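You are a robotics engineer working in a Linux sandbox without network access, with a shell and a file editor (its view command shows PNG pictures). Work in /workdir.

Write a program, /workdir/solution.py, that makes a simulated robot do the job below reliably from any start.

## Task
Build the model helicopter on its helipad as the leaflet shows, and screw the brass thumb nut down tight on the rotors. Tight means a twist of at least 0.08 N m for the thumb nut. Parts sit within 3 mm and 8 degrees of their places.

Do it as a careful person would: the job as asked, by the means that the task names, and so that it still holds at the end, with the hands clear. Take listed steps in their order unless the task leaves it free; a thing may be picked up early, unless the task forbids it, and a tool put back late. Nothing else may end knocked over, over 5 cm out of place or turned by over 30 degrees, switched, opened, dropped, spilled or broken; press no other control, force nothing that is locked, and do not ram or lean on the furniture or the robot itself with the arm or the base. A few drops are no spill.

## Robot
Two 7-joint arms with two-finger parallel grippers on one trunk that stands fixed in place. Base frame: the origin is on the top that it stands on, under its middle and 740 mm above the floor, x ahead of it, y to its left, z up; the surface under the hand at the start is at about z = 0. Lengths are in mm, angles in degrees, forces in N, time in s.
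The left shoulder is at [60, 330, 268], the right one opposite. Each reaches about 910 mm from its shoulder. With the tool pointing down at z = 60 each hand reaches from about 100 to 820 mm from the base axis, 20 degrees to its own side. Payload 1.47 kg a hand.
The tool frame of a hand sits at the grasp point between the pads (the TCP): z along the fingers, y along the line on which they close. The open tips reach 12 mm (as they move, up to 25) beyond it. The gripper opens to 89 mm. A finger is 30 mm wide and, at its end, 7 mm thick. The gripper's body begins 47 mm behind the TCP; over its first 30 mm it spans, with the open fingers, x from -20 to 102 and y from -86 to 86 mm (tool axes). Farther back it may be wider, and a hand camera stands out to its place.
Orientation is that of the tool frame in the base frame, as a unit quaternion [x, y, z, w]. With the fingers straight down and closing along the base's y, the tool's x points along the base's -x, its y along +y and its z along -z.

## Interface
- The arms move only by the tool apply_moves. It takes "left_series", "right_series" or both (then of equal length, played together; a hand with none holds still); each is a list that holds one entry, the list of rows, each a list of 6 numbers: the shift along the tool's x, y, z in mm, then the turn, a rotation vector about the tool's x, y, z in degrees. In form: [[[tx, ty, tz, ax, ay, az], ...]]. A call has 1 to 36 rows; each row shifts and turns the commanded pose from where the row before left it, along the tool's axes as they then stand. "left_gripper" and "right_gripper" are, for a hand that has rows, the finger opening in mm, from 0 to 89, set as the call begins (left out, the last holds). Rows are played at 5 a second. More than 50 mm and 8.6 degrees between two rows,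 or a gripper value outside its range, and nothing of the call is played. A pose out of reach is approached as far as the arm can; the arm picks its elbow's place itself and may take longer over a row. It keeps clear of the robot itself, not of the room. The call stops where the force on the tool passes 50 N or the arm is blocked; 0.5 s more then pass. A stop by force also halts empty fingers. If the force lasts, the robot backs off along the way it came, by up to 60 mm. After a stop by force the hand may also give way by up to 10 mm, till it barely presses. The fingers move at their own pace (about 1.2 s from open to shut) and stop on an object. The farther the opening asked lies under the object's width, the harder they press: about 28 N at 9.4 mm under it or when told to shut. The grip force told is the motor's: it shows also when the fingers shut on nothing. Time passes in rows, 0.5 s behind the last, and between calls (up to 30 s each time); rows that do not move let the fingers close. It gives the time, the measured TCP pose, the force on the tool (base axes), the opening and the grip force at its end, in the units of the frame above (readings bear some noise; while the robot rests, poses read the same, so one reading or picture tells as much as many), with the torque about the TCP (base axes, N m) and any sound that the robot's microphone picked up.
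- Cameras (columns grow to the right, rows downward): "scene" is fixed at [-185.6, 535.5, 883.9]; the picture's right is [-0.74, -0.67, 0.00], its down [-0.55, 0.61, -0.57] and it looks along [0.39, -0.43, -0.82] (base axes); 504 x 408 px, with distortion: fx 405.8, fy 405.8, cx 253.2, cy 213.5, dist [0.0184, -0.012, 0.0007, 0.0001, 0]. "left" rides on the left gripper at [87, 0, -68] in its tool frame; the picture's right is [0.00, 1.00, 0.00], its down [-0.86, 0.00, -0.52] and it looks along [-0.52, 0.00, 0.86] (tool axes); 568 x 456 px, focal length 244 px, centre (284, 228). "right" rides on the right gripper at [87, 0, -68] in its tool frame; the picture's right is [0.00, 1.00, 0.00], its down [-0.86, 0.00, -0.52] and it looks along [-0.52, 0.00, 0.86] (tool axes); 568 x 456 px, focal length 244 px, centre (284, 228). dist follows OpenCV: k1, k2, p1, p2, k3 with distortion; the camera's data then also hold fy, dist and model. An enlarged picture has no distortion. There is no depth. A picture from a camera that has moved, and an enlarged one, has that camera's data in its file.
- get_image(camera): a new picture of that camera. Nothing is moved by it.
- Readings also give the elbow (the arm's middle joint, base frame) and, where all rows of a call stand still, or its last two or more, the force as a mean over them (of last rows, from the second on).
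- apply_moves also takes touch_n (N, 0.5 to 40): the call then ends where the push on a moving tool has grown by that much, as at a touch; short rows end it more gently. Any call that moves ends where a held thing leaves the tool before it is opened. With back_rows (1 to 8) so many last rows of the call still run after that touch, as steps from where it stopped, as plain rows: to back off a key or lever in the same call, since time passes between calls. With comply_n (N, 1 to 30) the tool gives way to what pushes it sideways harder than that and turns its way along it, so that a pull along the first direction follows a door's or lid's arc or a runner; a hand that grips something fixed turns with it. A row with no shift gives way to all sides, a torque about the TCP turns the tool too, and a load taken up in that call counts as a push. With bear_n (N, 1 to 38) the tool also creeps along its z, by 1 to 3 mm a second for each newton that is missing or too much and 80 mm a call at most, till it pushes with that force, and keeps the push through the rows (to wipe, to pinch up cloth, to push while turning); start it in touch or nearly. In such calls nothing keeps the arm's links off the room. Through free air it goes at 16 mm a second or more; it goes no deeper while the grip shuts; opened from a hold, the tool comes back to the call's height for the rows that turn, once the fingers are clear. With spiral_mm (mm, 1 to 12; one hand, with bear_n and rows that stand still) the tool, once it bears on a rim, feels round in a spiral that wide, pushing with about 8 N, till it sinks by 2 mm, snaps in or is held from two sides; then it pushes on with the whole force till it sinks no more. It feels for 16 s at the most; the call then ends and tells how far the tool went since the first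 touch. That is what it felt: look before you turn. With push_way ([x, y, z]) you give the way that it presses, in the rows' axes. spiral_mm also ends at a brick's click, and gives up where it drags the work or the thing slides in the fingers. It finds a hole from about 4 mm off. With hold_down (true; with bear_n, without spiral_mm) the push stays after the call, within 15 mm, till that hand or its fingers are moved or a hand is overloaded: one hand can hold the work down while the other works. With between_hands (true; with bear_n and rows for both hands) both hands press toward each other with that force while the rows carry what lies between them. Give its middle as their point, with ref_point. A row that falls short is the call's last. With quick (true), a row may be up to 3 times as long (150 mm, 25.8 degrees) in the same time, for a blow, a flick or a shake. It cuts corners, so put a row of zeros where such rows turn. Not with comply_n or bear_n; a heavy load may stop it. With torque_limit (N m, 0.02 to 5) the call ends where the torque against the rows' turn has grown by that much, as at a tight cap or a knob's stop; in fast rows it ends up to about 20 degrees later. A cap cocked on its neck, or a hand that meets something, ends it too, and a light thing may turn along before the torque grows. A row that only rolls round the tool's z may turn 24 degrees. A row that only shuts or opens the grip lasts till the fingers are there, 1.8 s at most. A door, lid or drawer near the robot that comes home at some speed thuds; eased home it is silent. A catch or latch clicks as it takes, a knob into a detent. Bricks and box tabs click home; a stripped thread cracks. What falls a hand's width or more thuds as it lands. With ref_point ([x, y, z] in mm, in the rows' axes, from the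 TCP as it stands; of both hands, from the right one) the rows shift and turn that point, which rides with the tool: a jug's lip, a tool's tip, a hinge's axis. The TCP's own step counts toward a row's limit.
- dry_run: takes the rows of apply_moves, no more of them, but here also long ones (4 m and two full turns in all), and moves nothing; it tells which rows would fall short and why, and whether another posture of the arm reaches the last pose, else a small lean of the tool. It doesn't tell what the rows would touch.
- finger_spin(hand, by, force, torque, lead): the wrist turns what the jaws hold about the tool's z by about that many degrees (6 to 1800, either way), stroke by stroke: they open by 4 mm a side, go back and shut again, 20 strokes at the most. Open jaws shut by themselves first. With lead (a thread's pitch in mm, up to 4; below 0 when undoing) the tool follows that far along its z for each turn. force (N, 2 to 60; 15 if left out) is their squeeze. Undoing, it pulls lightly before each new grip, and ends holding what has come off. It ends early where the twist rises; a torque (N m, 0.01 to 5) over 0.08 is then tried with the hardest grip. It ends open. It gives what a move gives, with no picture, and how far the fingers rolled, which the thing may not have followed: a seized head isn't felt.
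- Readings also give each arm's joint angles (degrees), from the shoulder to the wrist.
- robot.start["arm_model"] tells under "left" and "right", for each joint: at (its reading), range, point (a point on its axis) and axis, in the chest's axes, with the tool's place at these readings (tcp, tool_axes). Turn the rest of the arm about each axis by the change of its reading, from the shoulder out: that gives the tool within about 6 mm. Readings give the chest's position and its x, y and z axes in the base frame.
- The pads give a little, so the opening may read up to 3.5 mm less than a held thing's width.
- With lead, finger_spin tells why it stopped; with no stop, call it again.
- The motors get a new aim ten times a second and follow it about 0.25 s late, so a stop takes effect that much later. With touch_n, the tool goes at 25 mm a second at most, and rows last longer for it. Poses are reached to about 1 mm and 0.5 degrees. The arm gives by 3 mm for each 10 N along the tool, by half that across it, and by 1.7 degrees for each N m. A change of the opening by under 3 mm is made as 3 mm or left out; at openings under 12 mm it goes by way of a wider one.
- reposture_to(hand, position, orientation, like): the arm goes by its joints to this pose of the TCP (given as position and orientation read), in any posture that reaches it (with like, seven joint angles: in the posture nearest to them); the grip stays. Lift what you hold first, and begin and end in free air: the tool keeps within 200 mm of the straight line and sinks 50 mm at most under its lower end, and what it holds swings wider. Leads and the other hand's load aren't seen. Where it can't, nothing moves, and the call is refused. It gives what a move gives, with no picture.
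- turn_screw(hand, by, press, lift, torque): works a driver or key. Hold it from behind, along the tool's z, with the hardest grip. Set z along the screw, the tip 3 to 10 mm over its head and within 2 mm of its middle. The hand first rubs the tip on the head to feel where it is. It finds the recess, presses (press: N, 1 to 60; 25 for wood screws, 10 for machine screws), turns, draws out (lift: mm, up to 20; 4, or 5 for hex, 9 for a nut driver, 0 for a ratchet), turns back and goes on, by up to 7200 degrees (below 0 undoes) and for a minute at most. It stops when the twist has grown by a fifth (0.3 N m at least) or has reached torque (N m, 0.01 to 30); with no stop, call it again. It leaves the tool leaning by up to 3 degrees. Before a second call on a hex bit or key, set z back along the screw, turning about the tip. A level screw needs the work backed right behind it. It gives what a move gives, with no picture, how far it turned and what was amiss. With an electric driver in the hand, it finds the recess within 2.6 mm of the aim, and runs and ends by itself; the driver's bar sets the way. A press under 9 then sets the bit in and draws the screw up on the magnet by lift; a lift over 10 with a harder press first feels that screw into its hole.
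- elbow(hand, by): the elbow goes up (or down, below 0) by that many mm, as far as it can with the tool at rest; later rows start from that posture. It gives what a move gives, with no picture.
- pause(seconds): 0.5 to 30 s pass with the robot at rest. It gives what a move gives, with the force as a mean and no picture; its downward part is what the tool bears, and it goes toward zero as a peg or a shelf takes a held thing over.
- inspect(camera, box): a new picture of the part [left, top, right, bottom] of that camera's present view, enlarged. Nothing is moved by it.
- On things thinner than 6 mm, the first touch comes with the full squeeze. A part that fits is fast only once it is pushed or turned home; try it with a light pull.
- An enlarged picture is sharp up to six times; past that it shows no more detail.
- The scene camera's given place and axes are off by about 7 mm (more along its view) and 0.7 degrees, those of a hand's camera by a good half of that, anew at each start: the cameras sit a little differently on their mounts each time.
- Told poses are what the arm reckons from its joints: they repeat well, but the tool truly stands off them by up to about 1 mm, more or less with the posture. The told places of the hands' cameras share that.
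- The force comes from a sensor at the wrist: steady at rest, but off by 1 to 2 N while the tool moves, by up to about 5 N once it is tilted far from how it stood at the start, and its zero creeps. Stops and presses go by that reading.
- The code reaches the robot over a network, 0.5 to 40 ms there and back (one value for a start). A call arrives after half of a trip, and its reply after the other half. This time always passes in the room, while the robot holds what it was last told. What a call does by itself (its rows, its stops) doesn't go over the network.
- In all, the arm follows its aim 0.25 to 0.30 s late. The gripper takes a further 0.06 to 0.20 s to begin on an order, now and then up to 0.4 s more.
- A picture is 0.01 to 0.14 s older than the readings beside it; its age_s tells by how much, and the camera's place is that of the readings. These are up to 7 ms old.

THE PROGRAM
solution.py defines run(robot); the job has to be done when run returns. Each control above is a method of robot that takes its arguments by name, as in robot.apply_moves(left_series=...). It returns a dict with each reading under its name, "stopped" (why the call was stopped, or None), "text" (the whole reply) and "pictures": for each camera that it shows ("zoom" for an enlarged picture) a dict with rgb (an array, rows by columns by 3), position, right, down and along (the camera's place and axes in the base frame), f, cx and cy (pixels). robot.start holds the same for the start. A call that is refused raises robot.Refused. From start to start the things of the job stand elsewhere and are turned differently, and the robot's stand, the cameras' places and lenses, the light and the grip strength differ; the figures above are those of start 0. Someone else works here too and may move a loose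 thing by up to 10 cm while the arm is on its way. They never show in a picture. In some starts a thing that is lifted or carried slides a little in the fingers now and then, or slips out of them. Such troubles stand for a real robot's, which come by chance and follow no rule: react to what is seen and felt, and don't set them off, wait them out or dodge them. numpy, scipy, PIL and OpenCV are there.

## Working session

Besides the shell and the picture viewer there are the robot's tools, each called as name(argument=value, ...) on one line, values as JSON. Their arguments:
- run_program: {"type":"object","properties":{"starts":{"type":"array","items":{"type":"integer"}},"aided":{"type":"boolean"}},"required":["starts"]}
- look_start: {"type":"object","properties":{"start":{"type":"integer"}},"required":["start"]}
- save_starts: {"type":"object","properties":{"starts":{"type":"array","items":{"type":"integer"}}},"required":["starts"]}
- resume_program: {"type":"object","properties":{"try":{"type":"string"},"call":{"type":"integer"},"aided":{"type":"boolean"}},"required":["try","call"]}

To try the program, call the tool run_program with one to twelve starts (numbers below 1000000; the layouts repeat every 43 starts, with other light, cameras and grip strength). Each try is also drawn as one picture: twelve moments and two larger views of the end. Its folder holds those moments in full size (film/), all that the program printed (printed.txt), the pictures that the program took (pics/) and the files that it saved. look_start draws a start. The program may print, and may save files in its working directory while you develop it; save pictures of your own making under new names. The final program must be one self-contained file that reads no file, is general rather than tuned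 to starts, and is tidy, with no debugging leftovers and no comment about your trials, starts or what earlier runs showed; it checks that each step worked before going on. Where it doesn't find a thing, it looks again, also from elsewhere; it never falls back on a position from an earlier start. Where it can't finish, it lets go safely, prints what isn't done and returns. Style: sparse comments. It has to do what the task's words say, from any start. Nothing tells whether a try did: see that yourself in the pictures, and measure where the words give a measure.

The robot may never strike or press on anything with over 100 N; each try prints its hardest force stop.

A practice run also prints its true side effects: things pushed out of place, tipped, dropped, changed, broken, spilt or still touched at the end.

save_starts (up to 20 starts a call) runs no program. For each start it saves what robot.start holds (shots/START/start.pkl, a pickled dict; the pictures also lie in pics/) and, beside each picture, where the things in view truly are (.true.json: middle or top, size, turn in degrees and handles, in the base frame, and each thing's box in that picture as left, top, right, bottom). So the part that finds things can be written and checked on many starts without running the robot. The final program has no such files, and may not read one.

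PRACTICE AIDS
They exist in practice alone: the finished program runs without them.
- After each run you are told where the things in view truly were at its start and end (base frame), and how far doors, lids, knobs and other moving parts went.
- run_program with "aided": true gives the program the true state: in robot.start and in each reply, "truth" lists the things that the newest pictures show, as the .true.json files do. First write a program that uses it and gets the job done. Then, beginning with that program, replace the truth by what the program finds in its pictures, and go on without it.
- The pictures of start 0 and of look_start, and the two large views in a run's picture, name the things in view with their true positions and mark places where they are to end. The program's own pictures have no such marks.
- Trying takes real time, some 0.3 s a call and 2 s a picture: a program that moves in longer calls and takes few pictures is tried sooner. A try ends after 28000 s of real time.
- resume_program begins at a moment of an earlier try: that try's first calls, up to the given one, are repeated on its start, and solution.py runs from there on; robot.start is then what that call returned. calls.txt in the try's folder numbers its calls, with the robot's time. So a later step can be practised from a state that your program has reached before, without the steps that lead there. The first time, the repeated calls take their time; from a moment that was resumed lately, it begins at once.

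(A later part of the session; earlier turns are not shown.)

```bash
cd /workdir && cat src/c_vision.py src/d_arm.py
```

```text
from b_models import *

CAMERA = pose([87, 0, -68], rot(Y, -31.2) @ rot(Z, 90))
FOCAL, PICTURE = 244.3, np.array([568, 456])


class View:
    """A picture with its camera; blockers are (shape, pose) pairs of the robot that stand in it."""

    def __init__(self, picture, mount=np.eye(4), blockers=()):
        axes = np.c_[picture["right"], picture["down"], picture["along"]]
        self.told = pose(picture["position"], Rotation.from_matrix(axes).as_matrix())
        self.camera, self.blockers = self.told @ mount, list(blockers)
        self.f, self.centre = picture["f"], np.array([picture["cx"], picture["cy"]]) - 0.5
        self.rgb = picture["rgb"]
        self.size = np.array(self.rgb.shape[1::-1])
        self.image = cv2.GaussianBlur(self.rgb.astype(np.float32), (0, 0), 0.9)

    @property
    def eye(self):
        return self.camera[:3, 3]

    def project(self, pts):
        q = apply(inv(self.camera), pts)
        return q[..., :2] / np.maximum(q[..., 2:], 1) * self.f + self.centre

    def rays(self, pixels):
        q = (np.asarray(pixels, float) - self.centre) / self.f
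        return np.concatenate([q, np.ones_like(q[..., :1])], -1) @ self.camera[:3, :3].T

    def on_level(self, pixels, z):
        rays = self.rays(pixels)
        return self.eye + rays * ((z - self.eye[2]) / np.minimum(rays[..., 2:], -1e-3))

    def mm_per_pixel(self, pts):
        return np.maximum((pts - self.eye) @ self.camera[:3, 2], 1) / self.f

    def clear(self, pts, others=()):
        """Whether each point lies in the picture with nothing in front of it."""
        u = self.project(pts)
        ok = np.all((u > 4) & (u < self.size - 5), 1)
        for shape, T in self.blockers + list(others):
            k = np.flatnonzero(ok)
            eye, local = apply(inv(T), self.eye), apply(inv(T), pts[k])
            near = np.linalg.norm(np.cross(unit(local - eye), shape.middle - eye), axis=1) < shape.radius + 1
            if near.any() and shape.distance(eye[None])[0] > 1:
                ok[k[near]] = ~shape.hides(local[near], eye, 0.3)
        return ok


def sample(image, pixels):
    pixels = pixels.astype(np.float32)
    return cv2.remap(image, pixels[..., 0], pixels[..., 1], cv2.INTER_LINEAR, borderMode=cv2.BORDER_REPLICATE)


class Edges:
    """The model edges that a view should show, each with the nearest strong edge found across it."""

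    def __init__(self, view, shape, T, reach, others=()):
        k, outline = shape.seen_edges(apply(inv(T), view.eye))
        ok = view.clear(apply(T, shape.at[k]), others)
        k, self.outline = k[ok], outline[ok] | (shape.bright[k[ok]] != 0)
        self.view, self.local, self.count = view, shape.at[k], len(k)
        if not len(k):
            return
        pts = apply(T, self.local)
        u = view.project(pts)
        ahead = view.project(apply(T, self.local + 0.1 * shape.tangent[k])) - u
        along = unit(ahead)
        self.normal, self.scale = np.c_[along[:, 1], -along[:, 0]], view.mm_per_pixel(pts)
        self.length = np.minimum(np.linalg.norm(ahead, axis=1) * self.scale / 0.1, 1)
        span = float(np.clip(reach / np.median(self.scale), 2, 45))
        step = max(0.5, span / 24)
        s = np.arange(-np.ceil(span / step) - 2, np.ceil(span / step) + 3) * step
        line = u[:, None] + self.normal[:, None] * s[:, None]
        profile = sum(sample(view.image, line + a * along[:, None]) for a in (-1.5, 0, 1.5)) / 3
        change = (profile[:, 2:] - profile[:, :-2]) / max(1, step)
        strength = np.linalg.norm(change, axis=2) / (profile.mean((1, 2))[:, None] + 20)
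        strength[shape.bright[k][:, None] * change[..., :2].sum(2) < 0] = 0
        left, mid, right = strength[:, :-2], strength[:, 1:-1], strength[:, 2:]
        merit = np.where((mid > left) & (mid >= right) & (mid > 0.03), np.minimum(mid, 0.3) ** 0.7, 0)
        merit *= np.exp(-1.5 * (s[2:-2] / span) ** 2)
        best = np.arange(len(k)), merit.argmax(1)
        bend = np.minimum(left[best] - 2 * mid[best] + right[best], -1e-6)
        offset = s[2:-2][best[1]] + step * np.clip(0.5 * (left[best] - right[best]) / bend, -0.5, 0.5)
        self.found = u + self.normal * offset[:, None]
        self.weight = np.minimum(mid[best] / 0.1, 1) * (merit[best] > 0) * self.length

    def errors(self, T, offset=np.zeros(3)):
        """Distances in mm across the edges, and their gradients with respect to the points."""
        pts = apply(T, self.local) - offset
        view = self.view
        u = view.project(pts)
        slope = np.c_[self.normal, -np.sum(self.normal * (u - view.centre), 1) / view.f] @ view.camera[:3, :3].T
        return np.sum((u - self.found) * self.normal, 1) * self.scale, slope, pts


class Fit:
    """The pose of a shape fitted to the edges in some views; support is the share of its edges that were met.

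    spread gives how far the guess may be off (shift, then turn, along the given axes), play how far each camera may.
    With calibrate, the common error of the cameras' mount is fitted as well. Given matches are kept throughout.
    """

    def __init__(self, shape, guess, views, reaches, spread=(20,) * 6, axes=np.eye(3), others=(), play=0.4,
                 pivot=None, calibrate=False, matches=None):
        self.pose, self.mount, self.support, self.seen = guess, np.eye(4), 0.0, 0
        offsets, drift, pivot = np.zeros((len(views), 3)), np.zeros(6), shape.middle if pivot is None else pivot
        self.offsets, self.supports = offsets, []
        stiffness = 1 / np.r_[spread, np.repeat((4, 0.5) if calibrate else (1e-4, 1e-4), 3),
                              np.full(offsets.size, play if len(views) > 1 else 1e-4)] ** 2
        for reach in reaches:
            T, middle = self.pose, apply(self.pose, pivot)
            self.edges = matches or [Edges(v, shape, shifted(T, -d), reach, others) for v, d in zip(views, offsets)]
            rows = [self.equations(e, i, middle, axes, offsets) for i, e in enumerate(self.edges) if e.count]
            if not rows:
                return
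            J, error, weight, scale = (np.concatenate(c) for c in zip(*rows))
            gone = np.r_[(middle - apply(guess, pivot)) @ axes, rotvec(T[:3, :3] @ guess[:3, :3].T) @ axes,
                         drift, offsets.ravel()]
            x = np.zeros(len(gone))
            for narrowing in (1, 0.6, 0.4, 0.25, 0.18):
                w = weight / (1 + ((error + J @ x) / np.maximum(reach * narrowing, 0.6 * scale)) ** 2) ** 2
                x = np.linalg.solve(J.T @ (J * w[:, None]) + np.diag(stiffness), -J.T @ (error * w) - stiffness * gone)
            R = rot(axes @ x[3:6])
            self.pose = pose(middle + axes @ x[:3] - R @ middle, R) @ T
            offsets += x[12:].reshape(-1, 3)
            if calibrate:
                drift += x[6:12]
                self.mount = self.mount @ pose(x[6:9], rot(x[9:12]))
                for view in views:
                    view.camera = view.camera @ pose(x[6:9], rot(x[9:12]))
        met = expected = 0
        for e, d in zip(self.edges, offsets):
            if e.count:
                share = np.where(e.outline, 1, 0.4)
                hit = np.sum(share * e.weight * np.exp(-(e.errors(self.pose, d)[0] / (0.3 + e.scale)) ** 2))
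                met, expected = met + hit, expected + np.sum(share * e.length)
                self.supports.append(hit / np.sum(share * e.length))
        self.support, self.seen = met / expected, expected

    def equations(self, edges, index, middle, axes, offsets):
        error, slope, pts = edges.errors(self.pose, offsets[index])
        R, degree = edges.view.camera[:3, :3], np.radians(1)
        J = np.zeros((edges.count, 12 + offsets.size))
        J[:, :6] = np.c_[slope @ axes, degree * np.cross(pts - middle, slope) @ axes]
        J[:, 6:12] = -np.c_[slope @ R, degree * np.cross(pts - edges.view.eye, slope) @ R]
        J[:, 12 + 3 * index:15 + 3 * index] = -slope
        weight = edges.weight * min(1, 80 / edges.count) / (0.12 ** 2 + (0.5 * edges.scale) ** 2)
        return J, error, weight, edges.scale
from c_vision import *

DOWN = np.diag([-1.0, 1.0, -1.0])


class Trouble(Exception):
    """A step did not work."""


class NoWay(Trouble):
    """An arm cannot get to where it should."""


class Arm:
    """One arm: its kinematics, its latest readings, its camera and its moves."""

    def __init__(self, robot, side, readings):
        self.robot, self.side, self.readings = robot, side, readings
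        model = robot.start["arm_model"][side]
        chest = pose(readings["chest position"], np.array(readings["chest axes"]).T)
        self.zero, self.range = np.array(model["at"]), np.array(model["range"])
        self.pivots, self.axes = apply(chest, model["point"]), unit(np.array(model["axis"]) @ chest[:3, :3].T)
        self.tip = chest @ pose(model["tcp"], Rotation.from_matrix(np.array(model["tool_axes"]).T).as_matrix())
        self.base, self.sign = self.pivots[0], self.axes[0, 2]
        self.aim, self.mount, self.load, self.span = self.tool, np.eye(4), None, 0
        self.rest, self.still = np.array([25.0, -22, 0, 55, 0, 95, 0]), False

    def read(self, name):
        return np.array(self.readings[f"{self.side}_{name}"], float)

    @property
    def tool(self):
        return pose(self.read("position"), Rotation.from_quat(self.read("orientation")).as_matrix())

    @property
    def joints(self):
        return self.read("joint angles")

    @property
    def width(self):
        return float(self.read("gripper_width"))

    @property
    def holding(self):
        return self.load is not None and self.width > self.span - min(4, self.span / 2)

    def forward(self, q):
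        """The tool pose and each joint's pivot and axis."""
        turns = Rotation.from_rotvec(self.axes * np.radians(q - self.zero)[:, None]).as_matrix()
        R, t, pivots, axes = np.eye(3), np.zeros(3), [], []
        for turn, p, a in zip(turns, self.pivots, self.axes):
            pivots.append(R @ p + t)
            axes.append(R @ a)
            R = R @ turn
            t = pivots[-1] - R @ p
        return pose(t, R) @ self.tip, np.array(pivots), np.array(axes)

    def balls(self, q):
        """Rows of x, y, z, radius that cover the arm: 9 up to the elbow, 9 to the wrist, the rest for the hand."""
        T, (shoulder, _, upper, elbow, _, wrist, _), axes = self.forward(q)
        fore = axes[4] * np.sign(axes[4] @ (wrist - elbow))
        out = [(shoulder - Z * h, r) for h, r in ((255, 64), (180, 48), (100, 48))]
        out += [(shoulder + (upper - shoulder) * t + axes[1] * self.sign * o, r) for t, o, r in
                ((0, -20, 54), (0, 85, 52), (0.25, 88, 50), (0.47, 80, 50), (0.5, 10, 52), (0.75, 0, 52))]
        out += [(elbow - axes[3] * self.sign * o, 48) for o in (0, 70)]
        out += [(wrist - fore * d - axes[j] * self.sign * o, r) for d, j, o, r in
                ((312, 3, 65, 48), (242, 3, 20, 48), (172, 3, 0, 45), (112, 5, 20, 45), (57, 5, 60, 38),
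                 (0, 5, 65, 40), (0, 5, 0, 42))]
        out += [(apply(T, p), r) for p, r in (((0, 0, -255), 42), ((0, 0, -205), 42), ((0, 0, -155), 42),
                                              ((0, 0, -105), 45), ((0, 42, -60), 32), ((0, -42, -60), 32),
                                              ((0, 0, -5), 35), ((85, 0, -82), 26), ((60, 0, -125), 20))]
        return np.array([(*p, r) for p, r in out])

    def solve(self, T, seed, held=None):
        """Joint angles near the seed for a tool pose, one joint being held as it is, or None."""
        q, free = np.array(seed, float), [j for j in range(7) if j != held]
        for _ in range(20):
            now, pivots, axes = self.forward(q)
            error = np.r_[(T[:3, 3] - now[:3, 3]) / 300, np.radians(rotvec(T[:3, :3] @ now[:3, :3].T))]
            if np.abs(error).max() < 1e-3:
                q = (q + 180) % 360 - 180
                within = np.all((q > self.range[:, 0] + 8) & (q < self.range[:, 1] - 8)) and 30 < q[3] < 169
                return q if within else None
            J = np.c_[np.cross(axes, now[:3, 3] - pivots) / 300, axes].T[:, free]
            step = np.degrees(J.T @ np.linalg.solve(J @ J.T + 3e-4 * np.eye(6), error))
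            q[free] += step * min(1, 30 / np.abs(step[:-1]).max())
        return None

    def postures(self, T):
        """Elbow-up postures for a tool pose; those with the wrist flipped, which reach nearer, come last."""
        wrist = T[:3, 3] - 247 * T[:3, 2] - self.base
        bearing = self.sign * np.degrees(np.arctan2(wrist[1], wrist[0]))
        seeds = [(2, [0, -15, 0, 125, 0, 70]), (2, [-35, -15, 35, 125, 20, 70]), (2, [35, -15, -35, 125, -20, 70]),
                 (4, [-50, -15, 50, 140, -158, -40]), (4, [50, -15, -50, 140, 158, -40])]
        for held, seed in seeds if np.linalg.norm(wrist) < 720 else ():
            seed = np.r_[seed, 0] + np.eye(7)[0] * bearing
            twist = self.forward(seed)[0][:3, :3].T @ T[:3, :3]
            roll = np.degrees(np.arctan2(twist[1, 0] - twist[0, 1], twist[0, 0] + twist[1, 1]))
            seed[6] = roll * np.sign(self.axes[6] @ self.tip[:3, 2])
            q = self.solve(T, seed, held)
            if q is not None and abs(q[2]) > 90:
                q[:3] = (q[0] % 360 - 180, -q[1], q[2] % 360 - 180)
            if q is not None and abs(q[0]) < 150 and self.forward(q)[1][3, 2] > 300:
                yield q

    def call(self, name, **arguments):
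        try:
            reply = getattr(self.robot, name)(**arguments)
        except self.robot.Refused as refusal:
            raise NoWay(f"the {self.side} arm refuses: {refusal}") from refusal
        self.readings.update(reply)
        self.still = name == "pause"
        return reply

    def settle(self):
        if not self.still:
            self.call("pause", seconds=0.5)

    def rows(self, goal, step):
        start = self.aim
        shift, turn = goal[:3, 3] - start[:3, 3], rotvec(start[:3, :3].T @ goal[:3, :3])
        n = int(max(1, np.ceil(np.linalg.norm(shift) / step), np.ceil(np.linalg.norm(turn) / min(8, step))))
        return [np.r_[(start[:3, :3] @ rot(turn, i / n)).T @ shift / n, turn / n].tolist() for i in range(n)]

    def play(self, rows, opening=None, **options):
        if opening is not None:
            options[f"{self.side}_gripper"] = float(np.clip(opening, 0, 89))
        return self.call("apply_moves", **{f"{self.side}_series": [rows]}, **options)

    def move(self, goal, step=30, **options):
        """Moves in a straight line; returns why it was stopped, or None."""
        rows = self.rows(goal, step)
        for i in range(0, len(rows), 36):
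            stopped = self.play(rows[i:i + 36], **options)["stopped"]
            if stopped:
                self.aim = self.tool
                return stopped
        self.aim = goal
        return None

    def feel(self, way):
        """Bears lightly along a way and circles till what it holds slides on."""
        self.play([[0.0] * 6] * 3, bear_n=6, spiral_mm=2, push_way=(way @ self.tool[:3, :3]).tolist())
        self.aim = self.tool

    def falls_short(self, goals):
        """Whether the robot would refuse to go through these poses."""
        steps = [inv(a) @ b for a, b in zip([self.aim] + goals, goals)]
        reply = self.robot.dry_run(**{f"{self.side}_series": [[np.r_[T[:3, 3], rotvec(T)].tolist() for T in steps]]})
        if "would fall short" in reply["text"]: say("dry", reply["text"][:600])  #DEV
        return "would fall short" in reply["text"]

    def grip(self, opening):
        self.play([[0.0] * 6], opening)

    def release(self, by):
        self.load = None
        self.grip(self.width + by)

    def swing(self, q, goal=None):
        """Turns the joints evenly to q, in shorter stretches where the robot refuses a long one."""
        start, done = self.joints, 0
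        span = np.abs(q - start)[:6].max()
        step = 1 / np.ceil(span / 50 + 1e-6)
        while done < 0.999:
            share = min(1, done + step)
            like = start + (q - start) * share
            T = goal if share > 0.999 and goal is not None else self.forward(like)[0]
            try:
                reply = self.call("reposture_to", hand=self.side, position=T[:3, 3].tolist(), like=like.tolist(),
                                  orientation=Rotation.from_matrix(T[:3, :3]).as_quat().tolist())
            except NoWay:
                step /= 2
                if step * span < 4:
                    raise
                continue
            self.aim, done = self.tool if reply["stopped"] else T, share
            if reply["stopped"]:
                raise Trouble(f"the {self.side} arm was stopped: {reply['stopped']}")

    def picture(self, centre, half_width):
        """An enlarged picture round a pixel."""
        half = PICTURE / PICTURE[0] * np.clip(half_width, PICTURE[0] / 12, PICTURE[0] / 2)
        centre = np.clip(centre, half, PICTURE - half)
        box = np.round(np.r_[centre - half, centre + half]).astype(int).tolist()
        self.settle()
        return self.robot.inspect(camera=self.side, box=box)["pictures"]["zoom"]

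    def view(self, picture):
        """The camera is placed by the tool's reading, so that both agree in every posture."""
        axes = np.c_[picture["right"], picture["down"], picture["along"]]
        picture = dict(picture, position=self.tool[:3, 3] + axes @ CAMERA[:3, :3].T @ CAMERA[:3, 3])
        return View(picture, self.mount, [(hand_shape(round(self.width), "camera"), self.tool)])

    def look(self, pts, border=15):
        """An enlarged view of some points."""
        q = apply(inv(self.tool @ CAMERA @ self.mount), pts)
        q = q[q[:, 2] > 20]
        if not len(q):
            raise Trouble("nothing to see from here")
        u = np.clip(q[:, :2] / q[:, 2:] * FOCAL + PICTURE / 2, 0, PICTURE)
        half = (u.max(0) - u.min(0)) / 2 + border * FOCAL / q[:, 2].mean()
        return self.view(self.picture((u.max(0) + u.min(0)) / 2, np.max(half * PICTURE[0] / PICTURE)))

    def panorama(self):
        """The part of the camera's field that the hand leaves free, enlarged tile by tile."""
        scale, size = 3, (3 * 568, 3 * 296)
        whole = dict(f=FOCAL * scale, cx=284 * scale, cy=228 * scale, rgb=np.zeros((*size[::-1], 3), np.uint8))
        for centre in itertools.product((95, 284, 473), (76, 222)):
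            tile = self.picture(centre, 97)
            k = whole["f"] / tile["f"]
            M = np.array([[k, 0, whole["cx"] - 0.5 - k * (tile["cx"] - 0.5)],
                          [0, k, whole["cy"] - 0.5 - k * (tile["cy"] - 0.5)]])
            cv2.warpAffine(tile["rgb"], M, size, whole["rgb"], borderMode=cv2.BORDER_TRANSPARENT)
        return self.view({**tile, **whole})
```

```bash
cd /workdir && cat src/e_room.py src/f_find.py
```

```text
from d_arm import *


# The room kept, on the way through the air, in the order of Room.spare.
MARGINS = (12, 10, 10, 8, 12, 18)


def ball_gap(a, b):
    return (np.linalg.norm(a[:, None, :3] - b[:, :3], axis=2) - a[:, None, 3] - b[:, 3]).min()


def sighting(point, distance, yaw, lean, aside=0):
    """A tool pose from which the camera has the point in the field that the hand leaves free."""
    R = rot(Z, yaw) @ rot(Y, lean) @ DOWN
    return pose(point - R @ (rot(X, aside) @ rot(Y, -15) @ Z * distance + CAMERA[:3, 3]), R)


class Room:
    """What stands where, and how the arms get about without meeting it."""

    def __init__(self, robot):
        readings = dict(robot.start)
        self.arms = [Arm(robot, side, readings) for side in ("left", "right")]
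        self.things, self.plinths = {}, [(PLINTH, pose(arm.base * (1, 1, 0))) for arm in self.arms]
        self.wall = max(510, np.max(self.arms[0].balls(self.arms[0].joints) @ (0, 1, 0, 1)) + 10)
        self.back, self.floor = 640, 122
        self.chance = np.random.default_rng(0)

    def other(self, arm):
        return self.arms[arm is self.arms[0]]

    def standing(self, *without):
        return [thing for name, thing in self.things.items() if name not in without]

    def obstacles(self, *without):
        return [TABLE, TRUNK] + self.plinths + self.standing(*without)

    def arm_gaps(self, arm, q, idle):
        """The room to spare between the arm and the idle arm, itself, the walls and the things."""
        own, other = arm.balls(q), self.other(arm).balls(idle)
        things = min(np.min(shape.distance(apply(inv(T), own[9:21, :3])) - own[9:21, 3])
                     for shape, T in [TABLE, TRUNK] + self.standing())
        return np.array([min(ball_gap(own[9:], other[3:]), ball_gap(own[9:21], other[:3])),
                         min(ball_gap(own[15:], own[3:9]), ball_gap(own[15:21], own[:3])),
                         ball_gap(own[11:15], own[23:]), np.min((self.back, self.wall) - own[3:, :2] - own[3:, 3:]),
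                         things])

    def posture(self, arm, T, near=None):
        """A clear posture for a tool pose, or None; with near, one that follows on from those joint angles."""
        options = arm.postures(T) if near is None else (arm.solve(T, near, held) for held in (2, None))
        idle = self.other(arm).rest
        return next((q for q in options if q is not None and self.arm_gaps(arm, q, idle).min() > 15), None)

    def hand_gap(self, T, opening, load, enough=30):
        """The room to spare round a hand and its load on their way through the air."""
        bodies = [(hand_shape(round(opening)), T)] + ([(load[0], T @ load[1])] if load else [])
        return min(min(gap(shape, P, self.obstacles(), enough), apply(P, shape.points)[:, 2].min() - self.floor + 18)
                   for shape, P in bodies)

    def spare(self, arm, q):
        return np.r_[self.arm_gaps(arm, q, self.other(arm).joints), self.hand_gap(arm.forward(q)[0], arm.width, arm.load)]

    def stops(self, arm, start, q):
        """Postures that a way might lead through: the two ends, these raised, and others round its middle."""
        middle = np.r_[(start[0] + q[0]) / 2, -25, 0, 105, (start[4] + q[4]) / 2, 100, (start[6] + q[6]) / 2]
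        raised = [arm.solve(shifted(arm.forward(end)[0], Z * by), end) for end in (start, q) for by in (70, 160)]
        yield [start, q, arm.rest, middle] + [stop for stop in raised if stop is not None]
        for wider in (0.5, 1, 1.5):
            stops = start + self.chance.uniform(0, 1, (60, 1)) * (q - start)
            stops += wider * self.chance.normal(0, (30, 20, 30, 20, 30, 25, 0), stops.shape)
            stops = np.clip(stops, arm.range[:, 0] + 12, arm.range[:, 1] - 12)
            yield [stop for stop in stops if 30 < stop[3] < 165 and np.all(arm.forward(stop)[1][3:, ::2] > (0, 250))]

    def route(self, arm, q):
        """The stops on the shortest clear way to a posture."""
        def clear(joints):
            needed = [spare + 0.2 * np.abs(joints - end).max() for end, spare in ends]
            return np.all(self.spare(arm, joints) >= np.min([MARGINS, *needed], 0))

        @functools.lru_cache(maxsize=None)
        def passable(i, j):
            shares = np.linspace(0, 1, int(np.abs(stops[j] - stops[i]).max() / 6) + 3)[1:-1]
            return all(clear(stops[i] + (stops[j] - stops[i]) * share) for share in self.chance.permutation(shares))

        ends, stops = [(end, self.spare(arm, end) - 4) for end in (arm.joints, q)], []
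        for more in self.stops(arm, arm.joints, q):
            stops += filter(clear, more)
            lengths = np.abs(np.array(stops)[:, None] - stops).max(2) + 50
            for _ in range(400):
                after, way = dijkstra(lengths, indices=1, return_predecessors=True)[1], [0]
                while after[way[-1]] >= 0:
                    way.append(after[way[-1]])
                if way[-1] != 1:
                    break
                blocked = next((leg for leg in zip(way, way[1:]) if not passable(*sorted(leg))), None)
                if blocked is None:
                    return [stops[i] for i in way[1:-1]]
                lengths[blocked] = lengths[blocked[::-1]] = 0
        raise NoWay(f"no clear way for the {arm.side} arm")

    def travel(self, arm, q, goal=None):
        for stop in self.route(arm, q):
            arm.swing(stop)
        arm.swing(q, goal)

    def retire(self, arm):
        if np.abs(arm.joints - arm.rest)[[1, 3]].max() > 8:
            self.travel(arm, arm.rest)

    def go(self, arm, T, q):
        self.retire(self.other(arm))
        self.travel(arm, q, T)

    def in_sight(self, arm, q, pts, without):
        """The share of the points that no arm or thing hides from the camera."""
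        eye = apply(arm.forward(q)[0], CAMERA[:3, 3])
        balls = np.vstack([arm.balls(q)[:18], self.other(arm).balls(self.other(arm).rest)])
        t = np.clip((balls[:, :3] - eye) @ (pts - eye).T / np.sum((pts - eye) ** 2, 1), 0, 1)
        hidden = (np.linalg.norm(eye + t[..., None] * (pts - eye) - balls[:, None, :3], axis=2) < balls[:, 3:]).any(0)
        for shape, T in self.standing("board", *without):
            hidden |= shape.hides(apply(inv(T), pts), apply(inv(T), eye))
        return 1 - hidden.mean()

    def observe(self, pts, name=None, earlier=(), arms=None, leans=(15, 0, -12, 35), yaws=range(0, 360, 45)):
        """A view of some points, taken from a direction well apart from those of the earlier views."""
        middle = (pts.min(0) + pts.max(0)) / 2
        distance = np.clip(2 * np.linalg.norm(pts - middle, axis=1).max(), 225, 330)
        options = []
        for arm, yaw, lean, aside in itertools.product(arms or self.arms, yaws, leans, (0, -22, 22)):
            T = sighting(middle, distance, yaw, lean, aside)
            apart = min([angle(apply(T, CAMERA[:3, 3]) - middle, view.eye - middle) for view in earlier] + [38])
            way = np.linalg.norm(T[:3, 3] - arm.tool[:3, 3]) + np.linalg.norm(rotvec(arm.tool.T @ T))
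            options.append((way + 25 * (38 - apart) + 2 * abs(aside) + 2 * abs(lean - 8), len(options), arm, T))
        found = []
        for cost, index, arm, T in sorted(options):
            if found and cost > min(found)[0] or len(found) > 15:
                break
            q = self.posture(arm, T) if self.hand_gap(T, arm.width, arm.load) > 20 else None
            if q is not None:
                cost += 300 * (q[5] < 0) + 1500 * (1 - self.in_sight(arm, q, pts[::len(pts) // 40 + 1], [name]))
                found.append((cost + 0.5 * np.abs(q - arm.joints).max(), index, arm, T, q))
        for _, _, arm, T, q in sorted(found):
            try:
                self.go(arm, T, q)
                return arm.look(pts, 25)
            except Trouble:
                continue
        raise Trouble("no place to look from")
from e_room import *

# A colour is a stretch in (log red/green, log blue/green), its width, and a range of log brightness.
COLOURS = {"green": ((-0.56, -0.12), (-0.3, -0.25), 0.08, 2.8, 6), "blue": ((-0.75, 0.45), (-0.3, 0.28), 0.12, 2, 6),
           "slate": ((-0.2, 0.04), (0.06, -0.06), 0.08, 3, 6), "grey": ((-0.2, 0.06), (0.05, -0.03), 0.08, 3.7, 5.4),
           "dark": ((-0.14, -0.03), (0.05, 0), 0.09, 1, 4.4), "white": ((-0.08, 0), (0.08, -0.1), 0.07, 4.6, 6),
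           "steel": ((-0.3, 0.12), (0.04, -0.04), 0.09, 3.7, 6), "red": ((0.55, -0.1), (1.4, -0.25), 0.14, 2, 6),
           "orange": ((0.62, -0.6), (0.9, -1.15), 0.12, 3.2, 6), "wood": ((0.12, -0.2), (0.25, -0.5), 0.1, 3.6, 6),
           "yellow": ((0.12, -0.72), (0.25, -1.6), 0.12, 4, 6), "brass": ((-0.12, -0.62), (0.2, -1.6), 0.22, 2.6, 6)}

# Each thing's telling colour, the middle and the radius of that patch.
PATCHES = {"leaflet": ("white", (0, 0, 0), 200), "helipad": ("slate", (0, 0, 18), 110), "gear": ("dark", (0, 0, 10), 28),
           "cabin": ("grey", (0, 0, 28), 45), "boom": ("orange", (-27, 0, 12), 22), "canopy": ("blue", (-3, 0, 14), 16),
           "fin": ("red", (1, 0, 14), 14), "cowl": ("white", (0, 0, 12), 20), "rotor": ("yellow", (96, 0, 9), 8),
           "spacer": ("steel", (0, 0, 8), 7), "nut": ("brass", (0, 0, 9), 11)}
ROUND = ("spacer", "nut")
# Turned over about a line at this height, these parts look the same or nearly so.
TURNOVER = {"cowl": 8, "spacer": 6, "rotor": 9.5, "nut": 8.5}


def likeness(rgb, colour):
    a, b, width, darkest, brightest = COLOURS[colour]
    log = np.log(rgb + np.float32(6))
    chroma, along = log[..., ::2] - log[..., 1:2] - np.float32(a), np.subtract(b, a, dtype=np.float32)
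    off = chroma - np.clip(chroma @ along / (along @ along), 0, 1)[..., None] * along
    beyond = log.mean(-1) - np.clip(log.mean(-1), darkest, brightest)
    return np.exp(-0.5 * (off[..., 0] ** 2 + off[..., 1] ** 2) / width ** 2 - 12 * beyond ** 2)


def coloured(view, shape, T, others=()):
    """How well the colours in the view agree with a shape's, or None if it is out of sight."""
    pts, normals, colours = shape.skin
    facing = np.sum(unit(apply(inv(T), view.eye) - pts) * normals, 1)
    k = np.flatnonzero((facing > 0.1) & view.clear(apply(T, pts), [(shape, T), *others]))
    if len(k) < 8:
        return None
    rgb = sample(view.image, view.project(apply(T, pts[k]))[None])[0]
    return sum(likeness(rgb, c) @ (facing[k] * (colours[k] == c)) for c in set(colours[k])) / facing[k].sum()


@functools.lru_cache(maxsize=None)
class Balance:
    """For directions of a part that may point up: which rest it falls into, and how surely."""

    def __init__(self, kind):
        shape = SHAPES[kind]
        centre = np.average([s.points.mean(0) for s in shape.solids], 0, [ConvexHull(s.points).volume for s in shape.solids])
        planes = ConvexHull(shape.points - centre).equations
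        turn, z = np.arange(900) * np.pi * (3 - 5 ** 0.5), np.linspace(-0.999, 0.999, 900)
        ups = np.c_[np.sqrt(1 - z ** 2) * np.cos(turn), np.sqrt(1 - z ** 2) * np.sin(turn), z]
        rests = ups
        for _ in range(12):
            rests = -planes[np.argmax(rests @ planes[:, :3].T / planes[:, 3], 1), :3]
        self.stable = unit(np.unique(rests.round(3), axis=0))
        self.ups, rests = np.vstack([self.stable, ups]), np.vstack([self.stable, rests])
        self.fall, self.tilt = (np.degrees(np.arccos(np.clip(c, -1, 1))) for c in (np.sum(self.ups * rests, 1), rests[:, 2]))
        nearest_worse = np.where(self.tilt > self.tilt[:, None] + 20, self.ups @ self.ups.T, -1).max(1)
        self.margin, self.depth = np.degrees(np.arccos(nearest_worse)), -np.min(shape.points @ self.ups.T, 0)


def attitudes(kind, toppled):
    """How a thing may lie, apart from turns about the vertical."""
    if not toppled:
        return [np.eye(3)]
    ways = (0,) if kind in ROUND else (0, 180) if kind == "rotor" else range(0, 360, 45)
    ups, found = [rot(rot(Z, way) @ X, tilt) @ Z for tilt in (25, 50) for way in ways], [Z]
    for up in [*Balance(kind).stable, *ups]:
        if all(angle(up, S[:3, :3] @ other) > 12 for other in found for S in likenesses(kind)):
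            found.append(up)
    return [swing(up, Z) for up in found[1:]]


class Scan:
    """Coarse maps of the edges and colours in a view, over which the outline of one kind of thing is slid."""

    def __init__(self, view, kind):
        self.view, self.kind, self.shape = view, kind, SHAPES[kind]
        self.cell = float(np.clip(self.shape.radius / 25, 1.2, 4))
        size = np.round(view.size * min(1, view.mm_per_pixel(view.on_level(view.size / 2, 8)) / self.cell)).astype(int)
        self.zoom = size / view.size
        image = cv2.resize(view.image, size, interpolation=cv2.INTER_AREA)
        gx, gy = (cv2.Sobel(np.log(image + 20), cv2.CV_32F, *d, scale=1 / 8) for d in ((1, 0), (0, 1)))
        total = np.sum(gx ** 2 + gy ** 2, 2) + 1e-9
        self.edge = np.clip(np.sqrt(total) / 0.2 - 0.15, 0, 1)
        self.colours = sorted(set(self.shape.skin[2]))
        maps = [self.edge * (np.sum((gx * np.cos(a) + gy * np.sin(a)) ** 2, 2) / total) ** 3
                for a in np.arange(8) * np.pi / 8]
        maps = [0.5 * (m + cv2.dilate(m, np.ones((3, 3)))) for m in maps] + [likeness(image, c) for c in self.colours]
        self.patch = likeness(image, PATCHES[kind][0])
        self.reach = int((7 + 0.45 * PATCHES[kind][2]) / self.cell)
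        self.windows = np.lib.stride_tricks.sliding_window_view(
            np.pad(np.float32(maps), [(0, 0)] + [(2 * self.reach + 1,) * 2] * 2), (2 * self.reach + 1,) * 2, (1, 2))

    def cells(self, pts):
        return (self.view.project(pts) + 0.5) * self.zoom - 0.5

    def seeds(self, allowed, known, count):
        """Pixels where the thing's colour gathers, apart from the known things, with the strength of each."""
        pixels = (np.moveaxis(np.indices(self.edge.shape)[::-1], 0, -1) + 0.5) / self.zoom - 0.5
        free = allowed(self.view.on_level(pixels, 8)).astype(np.float32)
        for shape, T in self.view.blockers + list(known):
            for solid in shape.solids:
                pts = apply(T, solid.points)
                if self.view.mm_per_pixel(pts).min() * self.view.f > 10:
                    outline = cv2.convexHull(np.round(self.cells(pts)).astype(np.int32))
                    cv2.fillConvexPoly(free, outline, 0.3 if solid.colour == "slate" else 0)
                    cv2.polylines(free, [outline], True, 0, 3)
        radius = PATCHES[self.kind][2] / self.cell
        patch, edge = (cv2.GaussianBlur(m * free, (0, 0), r * radius) for m, r in ((self.patch, 0.5), (self.edge, 0.7)))
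        evidence = patch * np.minimum(edge, 1.5 / radius)
        for _ in range(count):
            y, x = np.unravel_index(evidence.argmax(), evidence.shape)
            if evidence[y, x] > 0.02 / radius:
                yield evidence[y, x], pixels[y, x]
            cv2.circle(evidence, (int(x), int(y)), int(max(1.3 * radius, 1.5 * self.reach)), 0, -1)

    def slide(self, T):
        """The best score of the outline at a pose when shifted a little across the picture, and that pose."""
        shape, eye = self.shape, apply(inv(T), self.view.eye)
        k, outline = shape.seen_edges(eye, 160)
        u = self.cells(apply(T, shape.at[k]))
        along = self.cells(apply(T, shape.at[k] + shape.tangent[k])) - u
        channel = np.round(np.arctan2(-along[:, 0], along[:, 1]) * 8 / np.pi).astype(int) % 8
        weight = np.linalg.norm(along, axis=1) * np.where(outline | (shape.bright[k] != 0), 1, 0.4)
        pts, normals, colours = (column[::2] for column in shape.skin)
        facing = np.sum(unit(eye - pts) * normals, 1)
        front = facing > 0.1
        u = np.clip(np.round(np.vstack([u, self.cells(apply(T, pts[front]))])).astype(int) + self.reach + 1,
                    0, np.array(self.windows.shape[2:0:-1]) - 1)
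        channel = np.r_[channel, 8 + np.searchsorted(self.colours, colours[front])]
        weight = np.r_[weight / weight.sum(), 0.4 * facing[front] / facing[front].sum()].astype(np.float32)
        score = np.tensordot(weight, self.windows[channel, u[:, 1], u[:, 0]], 1)
        shift = (np.array(np.unravel_index(score.argmax(), score.shape))[::-1] - self.reach) / self.zoom
        middle = apply(T, shape.middle)
        return score.max(), shifted(T, self.view.on_level(self.view.project(middle) + shift, middle[2]) - middle)

    def guesses(self, pixel, ground, toppled, count):
        """The likeliest poses of the thing, lying on a level with its patch near the pixel."""
        shape, found = self.shape, []
        for R in attitudes(self.kind, toppled):
            turns = 1 if self.kind in ROUND and abs(R[2, 2]) > 0.99 else int(1.8 * shape.radius / self.cell) + 4
            lift, patch = ground - (shape.points @ R[2]).min(), R @ PATCHES[self.kind][1]
            for turn in (rot(Z, 360 * i / turns) for i in range(turns)):
                found.append(self.slide(pose(self.view.on_level(pixel, lift + patch[2]) - turn @ patch, turn @ R)))
        best = []
        for _, T in sorted(found, key=lambda pair: -pair[0]):
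            if len(best) < count and all(differ(self.kind, T, other) > 25 for other in best):
                best.append(T)
        return best


def likenesses(kind):
    """The turns about a part's upright axis that leave it looking the same."""
    step = 15 if kind in ROUND else 180 if kind in ("gear", "rotor") else 360
    return [pose(R=rot(Z, yaw)) for yaw in range(0, 360, step)]


def differ(kind, A, B):
    """The angle between two attitudes of a part, as far as it shows."""
    if kind in ROUND:
        return angle(A[:3, 2], B[:3, 2])
    return min(np.linalg.norm(rotvec(inv(A) @ B @ S)) for S in likenesses(kind))


def judged(shape, fit, views, others=(), bonus=0):
    """The fit with its merit: mostly the share of edges met, partly the colours."""
    tints = [t for t in (coloured(view, shape, fit.pose, others) for view in views) if t is not None]
    fit.tint = np.mean(tints) if tints else 0
    fit.merit = fit.support + 0.3 * fit.tint + bonus
    return fit


def ranked(fits):
    return sorted(fits, key=lambda fit: -fit.merit)


def locked(shape, guess, views, off, **options):
    """The best of several fits that start a little to each side, so that lines side by side aren't mixed up."""
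    fits = [Fit(shape, shifted(guess, off * way), views, (1.6 * off, off, 2, 1.5), **options)
            for way in (0 * X, X + Y, X - Y, Y - X, -X - Y)]
    return max(fits, key=lambda fit: fit.support)


def kind_of(name):
    return name.split()[-1]


class Bench(Room):
    """Finds the things on the table and keeps track of them."""

    def __init__(self, robot):
        super().__init__(robot)
        self.panoramas, self.leads, self.merits, self.play = [], {}, {}, 3
        self.last = {}  #DEV

    def ground(self, pts, inset=0):
        """The height of the table, the board or the helipad under some points."""
        height = np.zeros(np.shape(pts)[:-1])
        for name, count in ("board", 3), ("helipad", 1):
            if name in self.things:
                shape, T = self.things[name]
                local = apply(inv(T), pts)
                for solid in shape.solids[:count]:
                    low, high = solid.points.min(0), solid.points.max(0)
                    within = np.all(((local > low + inset) & (local < high - inset))[..., :2], -1)
                    height = np.where(within, pts[..., 2] + (high[2] - local[..., 2]) / T[2, 2], height)
        return height

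    def clearance(self, shape, T, inset=0):
        pts = apply(T, shape.probes)
        return np.min(pts[:, 2] - self.ground(pts, inset))

    def on_table(self, pts):
        x, y = pts[..., 0], pts[..., 1]
        return (x > 0) & (x < self.back) & (y < self.wall - 4) & (y > self.things["board"][1][1, 3] - 590)

    def resting(self, kind, fit, views, known):
        """The fit made anew with the thing lying on the ground, and flat on it if the views allow that."""
        shape, T, loose = SHAPES[kind], fit.pose, 0.02 if len(views) == 1 or self.play > 1 else 1.0
        middle = apply(T, shape.middle)
        ray = middle - min(views, key=lambda view: -view.clear(apply(T, shape.probes)).sum()).eye
        up = T[:3, :3] @ (Z if T[2, 2] > 0.85 else max(Balance(kind).stable, key=lambda up: up @ T[2, :3]))
        flat = pose(middle - swing(up, Z) @ middle, swing(up, Z)) @ T
        options = [(T, (3, 3, 0.3 + loose, 5, 5, 5), 0)] + [(flat, (3, 3, 0.05, 0.05, 0.05, 5), 0.05)] * int(up[2] > 0.85)
        fits = []
        for guess, spread, bonus in options:
            guess = shifted(guess, -ray / ray[2] * np.clip(self.clearance(shape, guess, 2), -14, 14))
            refit = Fit(shape, guess, views, (3, 2, 1.5, 1.2), spread, others=known, play=self.play + 0.3)
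            astray = np.clip(abs(self.clearance(shape, refit.pose, 2)) - 1 - self.play, 0, 3.5)
            fits.append(judged(shape, refit, views, known, bonus - 0.04 * astray))
        sunk = max(0, -self.clearance(shape, T, 2) - 1 - self.play)
        return ranked(fits + [judged(shape, fit, views, known, -0.15 - 0.05 * sunk)])[0]

    def spot(self, name, views, allowed, toppled, seeds=3, guesses=()):
        """Fits of a thing at the likely places in some views, the best first."""
        kind, shape, things = kind_of(name), SHAPES[kind_of(name)], self.standing(name, "board")
        known, guesses = things + self.plinths + [TRUNK], list(guesses)
        scans = [Scan(view, kind) for view in views]
        places = [(*seed, scan) for scan in scans for seed in scan.seeds(allowed, known, seeds)]
        for strength, pixel, scan in places:
            if strength > 0.1 * max(place[0] for place in places):
                ground = 8 if kind == "helipad" else float(self.ground(scan.view.on_level(pixel, 12)))
                guesses += scan.guesses(pixel, ground, False, 2)
                guesses += scan.guesses(pixel, ground, True, 6) if toppled else []

        def fitted(poses, reaches):
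            return [judged(shape, Fit(shape, T, views, reaches, (10, 10, 4, 8, 8, 10), others=known, play=self.play),
                           views, known) for T in poses]

        fits = ranked(fitted(guesses, (8, 5, 3, 2, 1.5, 1.2)))[:6]
        if kind == "helipad":
            return fits
        if kind in ("rotor", "boom"):
            fits = ranked(fits + fitted([fit.pose @ pose(X * by) for fit in fits[:2] for by in (-9, 9)], (5, 3, 2, 1.2)))[:6]
        if kind in TURNOVER:
            fits += fitted([fit.pose @ pose((0, 0, 2 * TURNOVER[kind]), rot(X, 180)) for fit in fits[:3]], (3, 2, 1.2))
            fits = [fit for fit in fits if kind in ("rotor", "nut") or fit.pose[2, 2] > -0.2]
        fits = [self.resting(kind, fit, views, known) for fit in fits]
        for fit in fits:
            shown = max(view.clear(apply(fit.pose, shape.skin[0]), known).mean() for view in views)
            fit.merit -= max(0, 0.5 - shown) + 0.3 * (gap(shape, fit.pose, things, 0) < -5 - self.play)
        return ranked(fits)

    def find_parts(self, names, seeds=3):
        """Finds loose parts in the panoramas: first those that plainly stand upright, then the rest."""
        for name in names:
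            self.things.pop(name, None)
        for toppled, needed in (False, 0.88), (True, 0.6):
            for name in sorted(names, key=lambda name: -SHAPES[kind_of(name)].radius):
                if name not in self.things:
                    fits = self.spot(name, self.panoramas, self.on_table, toppled, seeds + toppled)
                    self.leads[name] = [fit.pose for fit in fits if fit.merit > 0.55]
                    self.last[name] = fits  #DEV
                    if fits and fits[0].merit > needed:
                        self.things[name], self.merits[name] = (SHAPES[kind_of(name)], fits[0].pose), fits[0].merit

    def measure(self, name, views, guess):
        """Fits of a part near a guess in close views, the best first."""
        shape = SHAPES[kind_of(name)]
        middle = apply(guess, shape.middle)

        def near(pts):
            return np.linalg.norm((pts - middle)[..., :2], axis=-1) < shape.radius + 25

        fits = self.spot(name, views, near, False, 1, [guess])
        if fits and fits[0].merit > 0.95 and fits[0].pose[2, 2] > 0.9999:
            return fits
        return self.spot(name, views, near, True, 2, [guess])

    def find_room(self):
        """Finds the board, the walls and the leaflet in the panoramas."""
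        seen = {}
        for view, colour in itertools.product(self.panoramas, ("green", "blue")):
            mask = cv2.morphologyEx(np.uint8(likeness(view.image[::4, ::4], colour) > 0.1), cv2.MORPH_OPEN, np.ones((5, 5)))
            _, labels, stats, _ = cv2.connectedComponentsWithStats(mask)
            for label in np.flatnonzero(stats[1:, cv2.CC_STAT_AREA] > 900) + 1:
                pts = view.on_level(np.argwhere(labels == label)[:, ::-1] * 4, 8 if colour == "green" else 0)
                if colour == "blue" and np.median(pts[:, 1]) > 450 or colour == "green" and pts[:, 1].max() > -400:
                    seen.setdefault(colour, []).append(pts)
        if "green" not in seen:
            raise Trouble("the board isn't in sight")
        middle, size, yaw = cv2.minAreaRect(np.float32(np.vstack(seen["green"])[:, :2]))
        guess = pose((*middle, 0), rot(Z, (yaw + 45) % 90 - 45))
        flat = (20, 20, 0.01, 0.01, 0.01, 5)
        board = locked(SHAPES["board"], guess, self.panoramas, 6, spread=flat, play=self.play).pose
        self.things["board"], self.back = (SHAPES["board"], board), board[0, 3] + 380
        self.wall = np.percentile(np.vstack(seen["blue"])[:, 1], 0.3) - 5 if "blue" in seen else board[1, 3] + 580
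        fits = [Fit(SHAPES["leaflet"], board @ pose((175, y, 0), rot(Z, yaw)), self.panoramas, (25, 15, 8, 4, 2), flat,
                    play=self.play) for y in range(-75, 76, 25) for yaw in (-5, 0, 5)]
        self.things["leaflet"] = SHAPES["leaflet"], max(fits, key=lambda fit: fit.support).pose
        return max(f.support for f in fits)  #DEV

    def calibrate(self, arm, views):
        """Works out how the arm's camera truly sits from views of the helipad."""
        shape, T = self.things["helipad"]
        singles = [locked(shape, Fit(shape, T, [view], (14, 9, 6), (10, 10, 3, 2, 2, 2)).pose, [view], 2.5,
                          spread=(10, 10, 6, 2, 2, 2)) for view in views]
        matches = [fit.edges[0] for fit in singles if fit.support > 0.5]
        views = [edges.view for edges in matches]
        if len(views) < 3:
            raise Trouble(f"the {arm.side} camera shows too little of the helipad")
        first = Fit(shape, T, views, (30, 10, 4, 2), calibrate=True, matches=matches)
        final = Fit(shape, first.pose, views, (1.5, 1.2, 1), calibrate=True)
        arm.mount = arm.mount @ first.mount @ final.mount
        self.things["helipad"] = shape, final.pose
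        return final  #DEV
```

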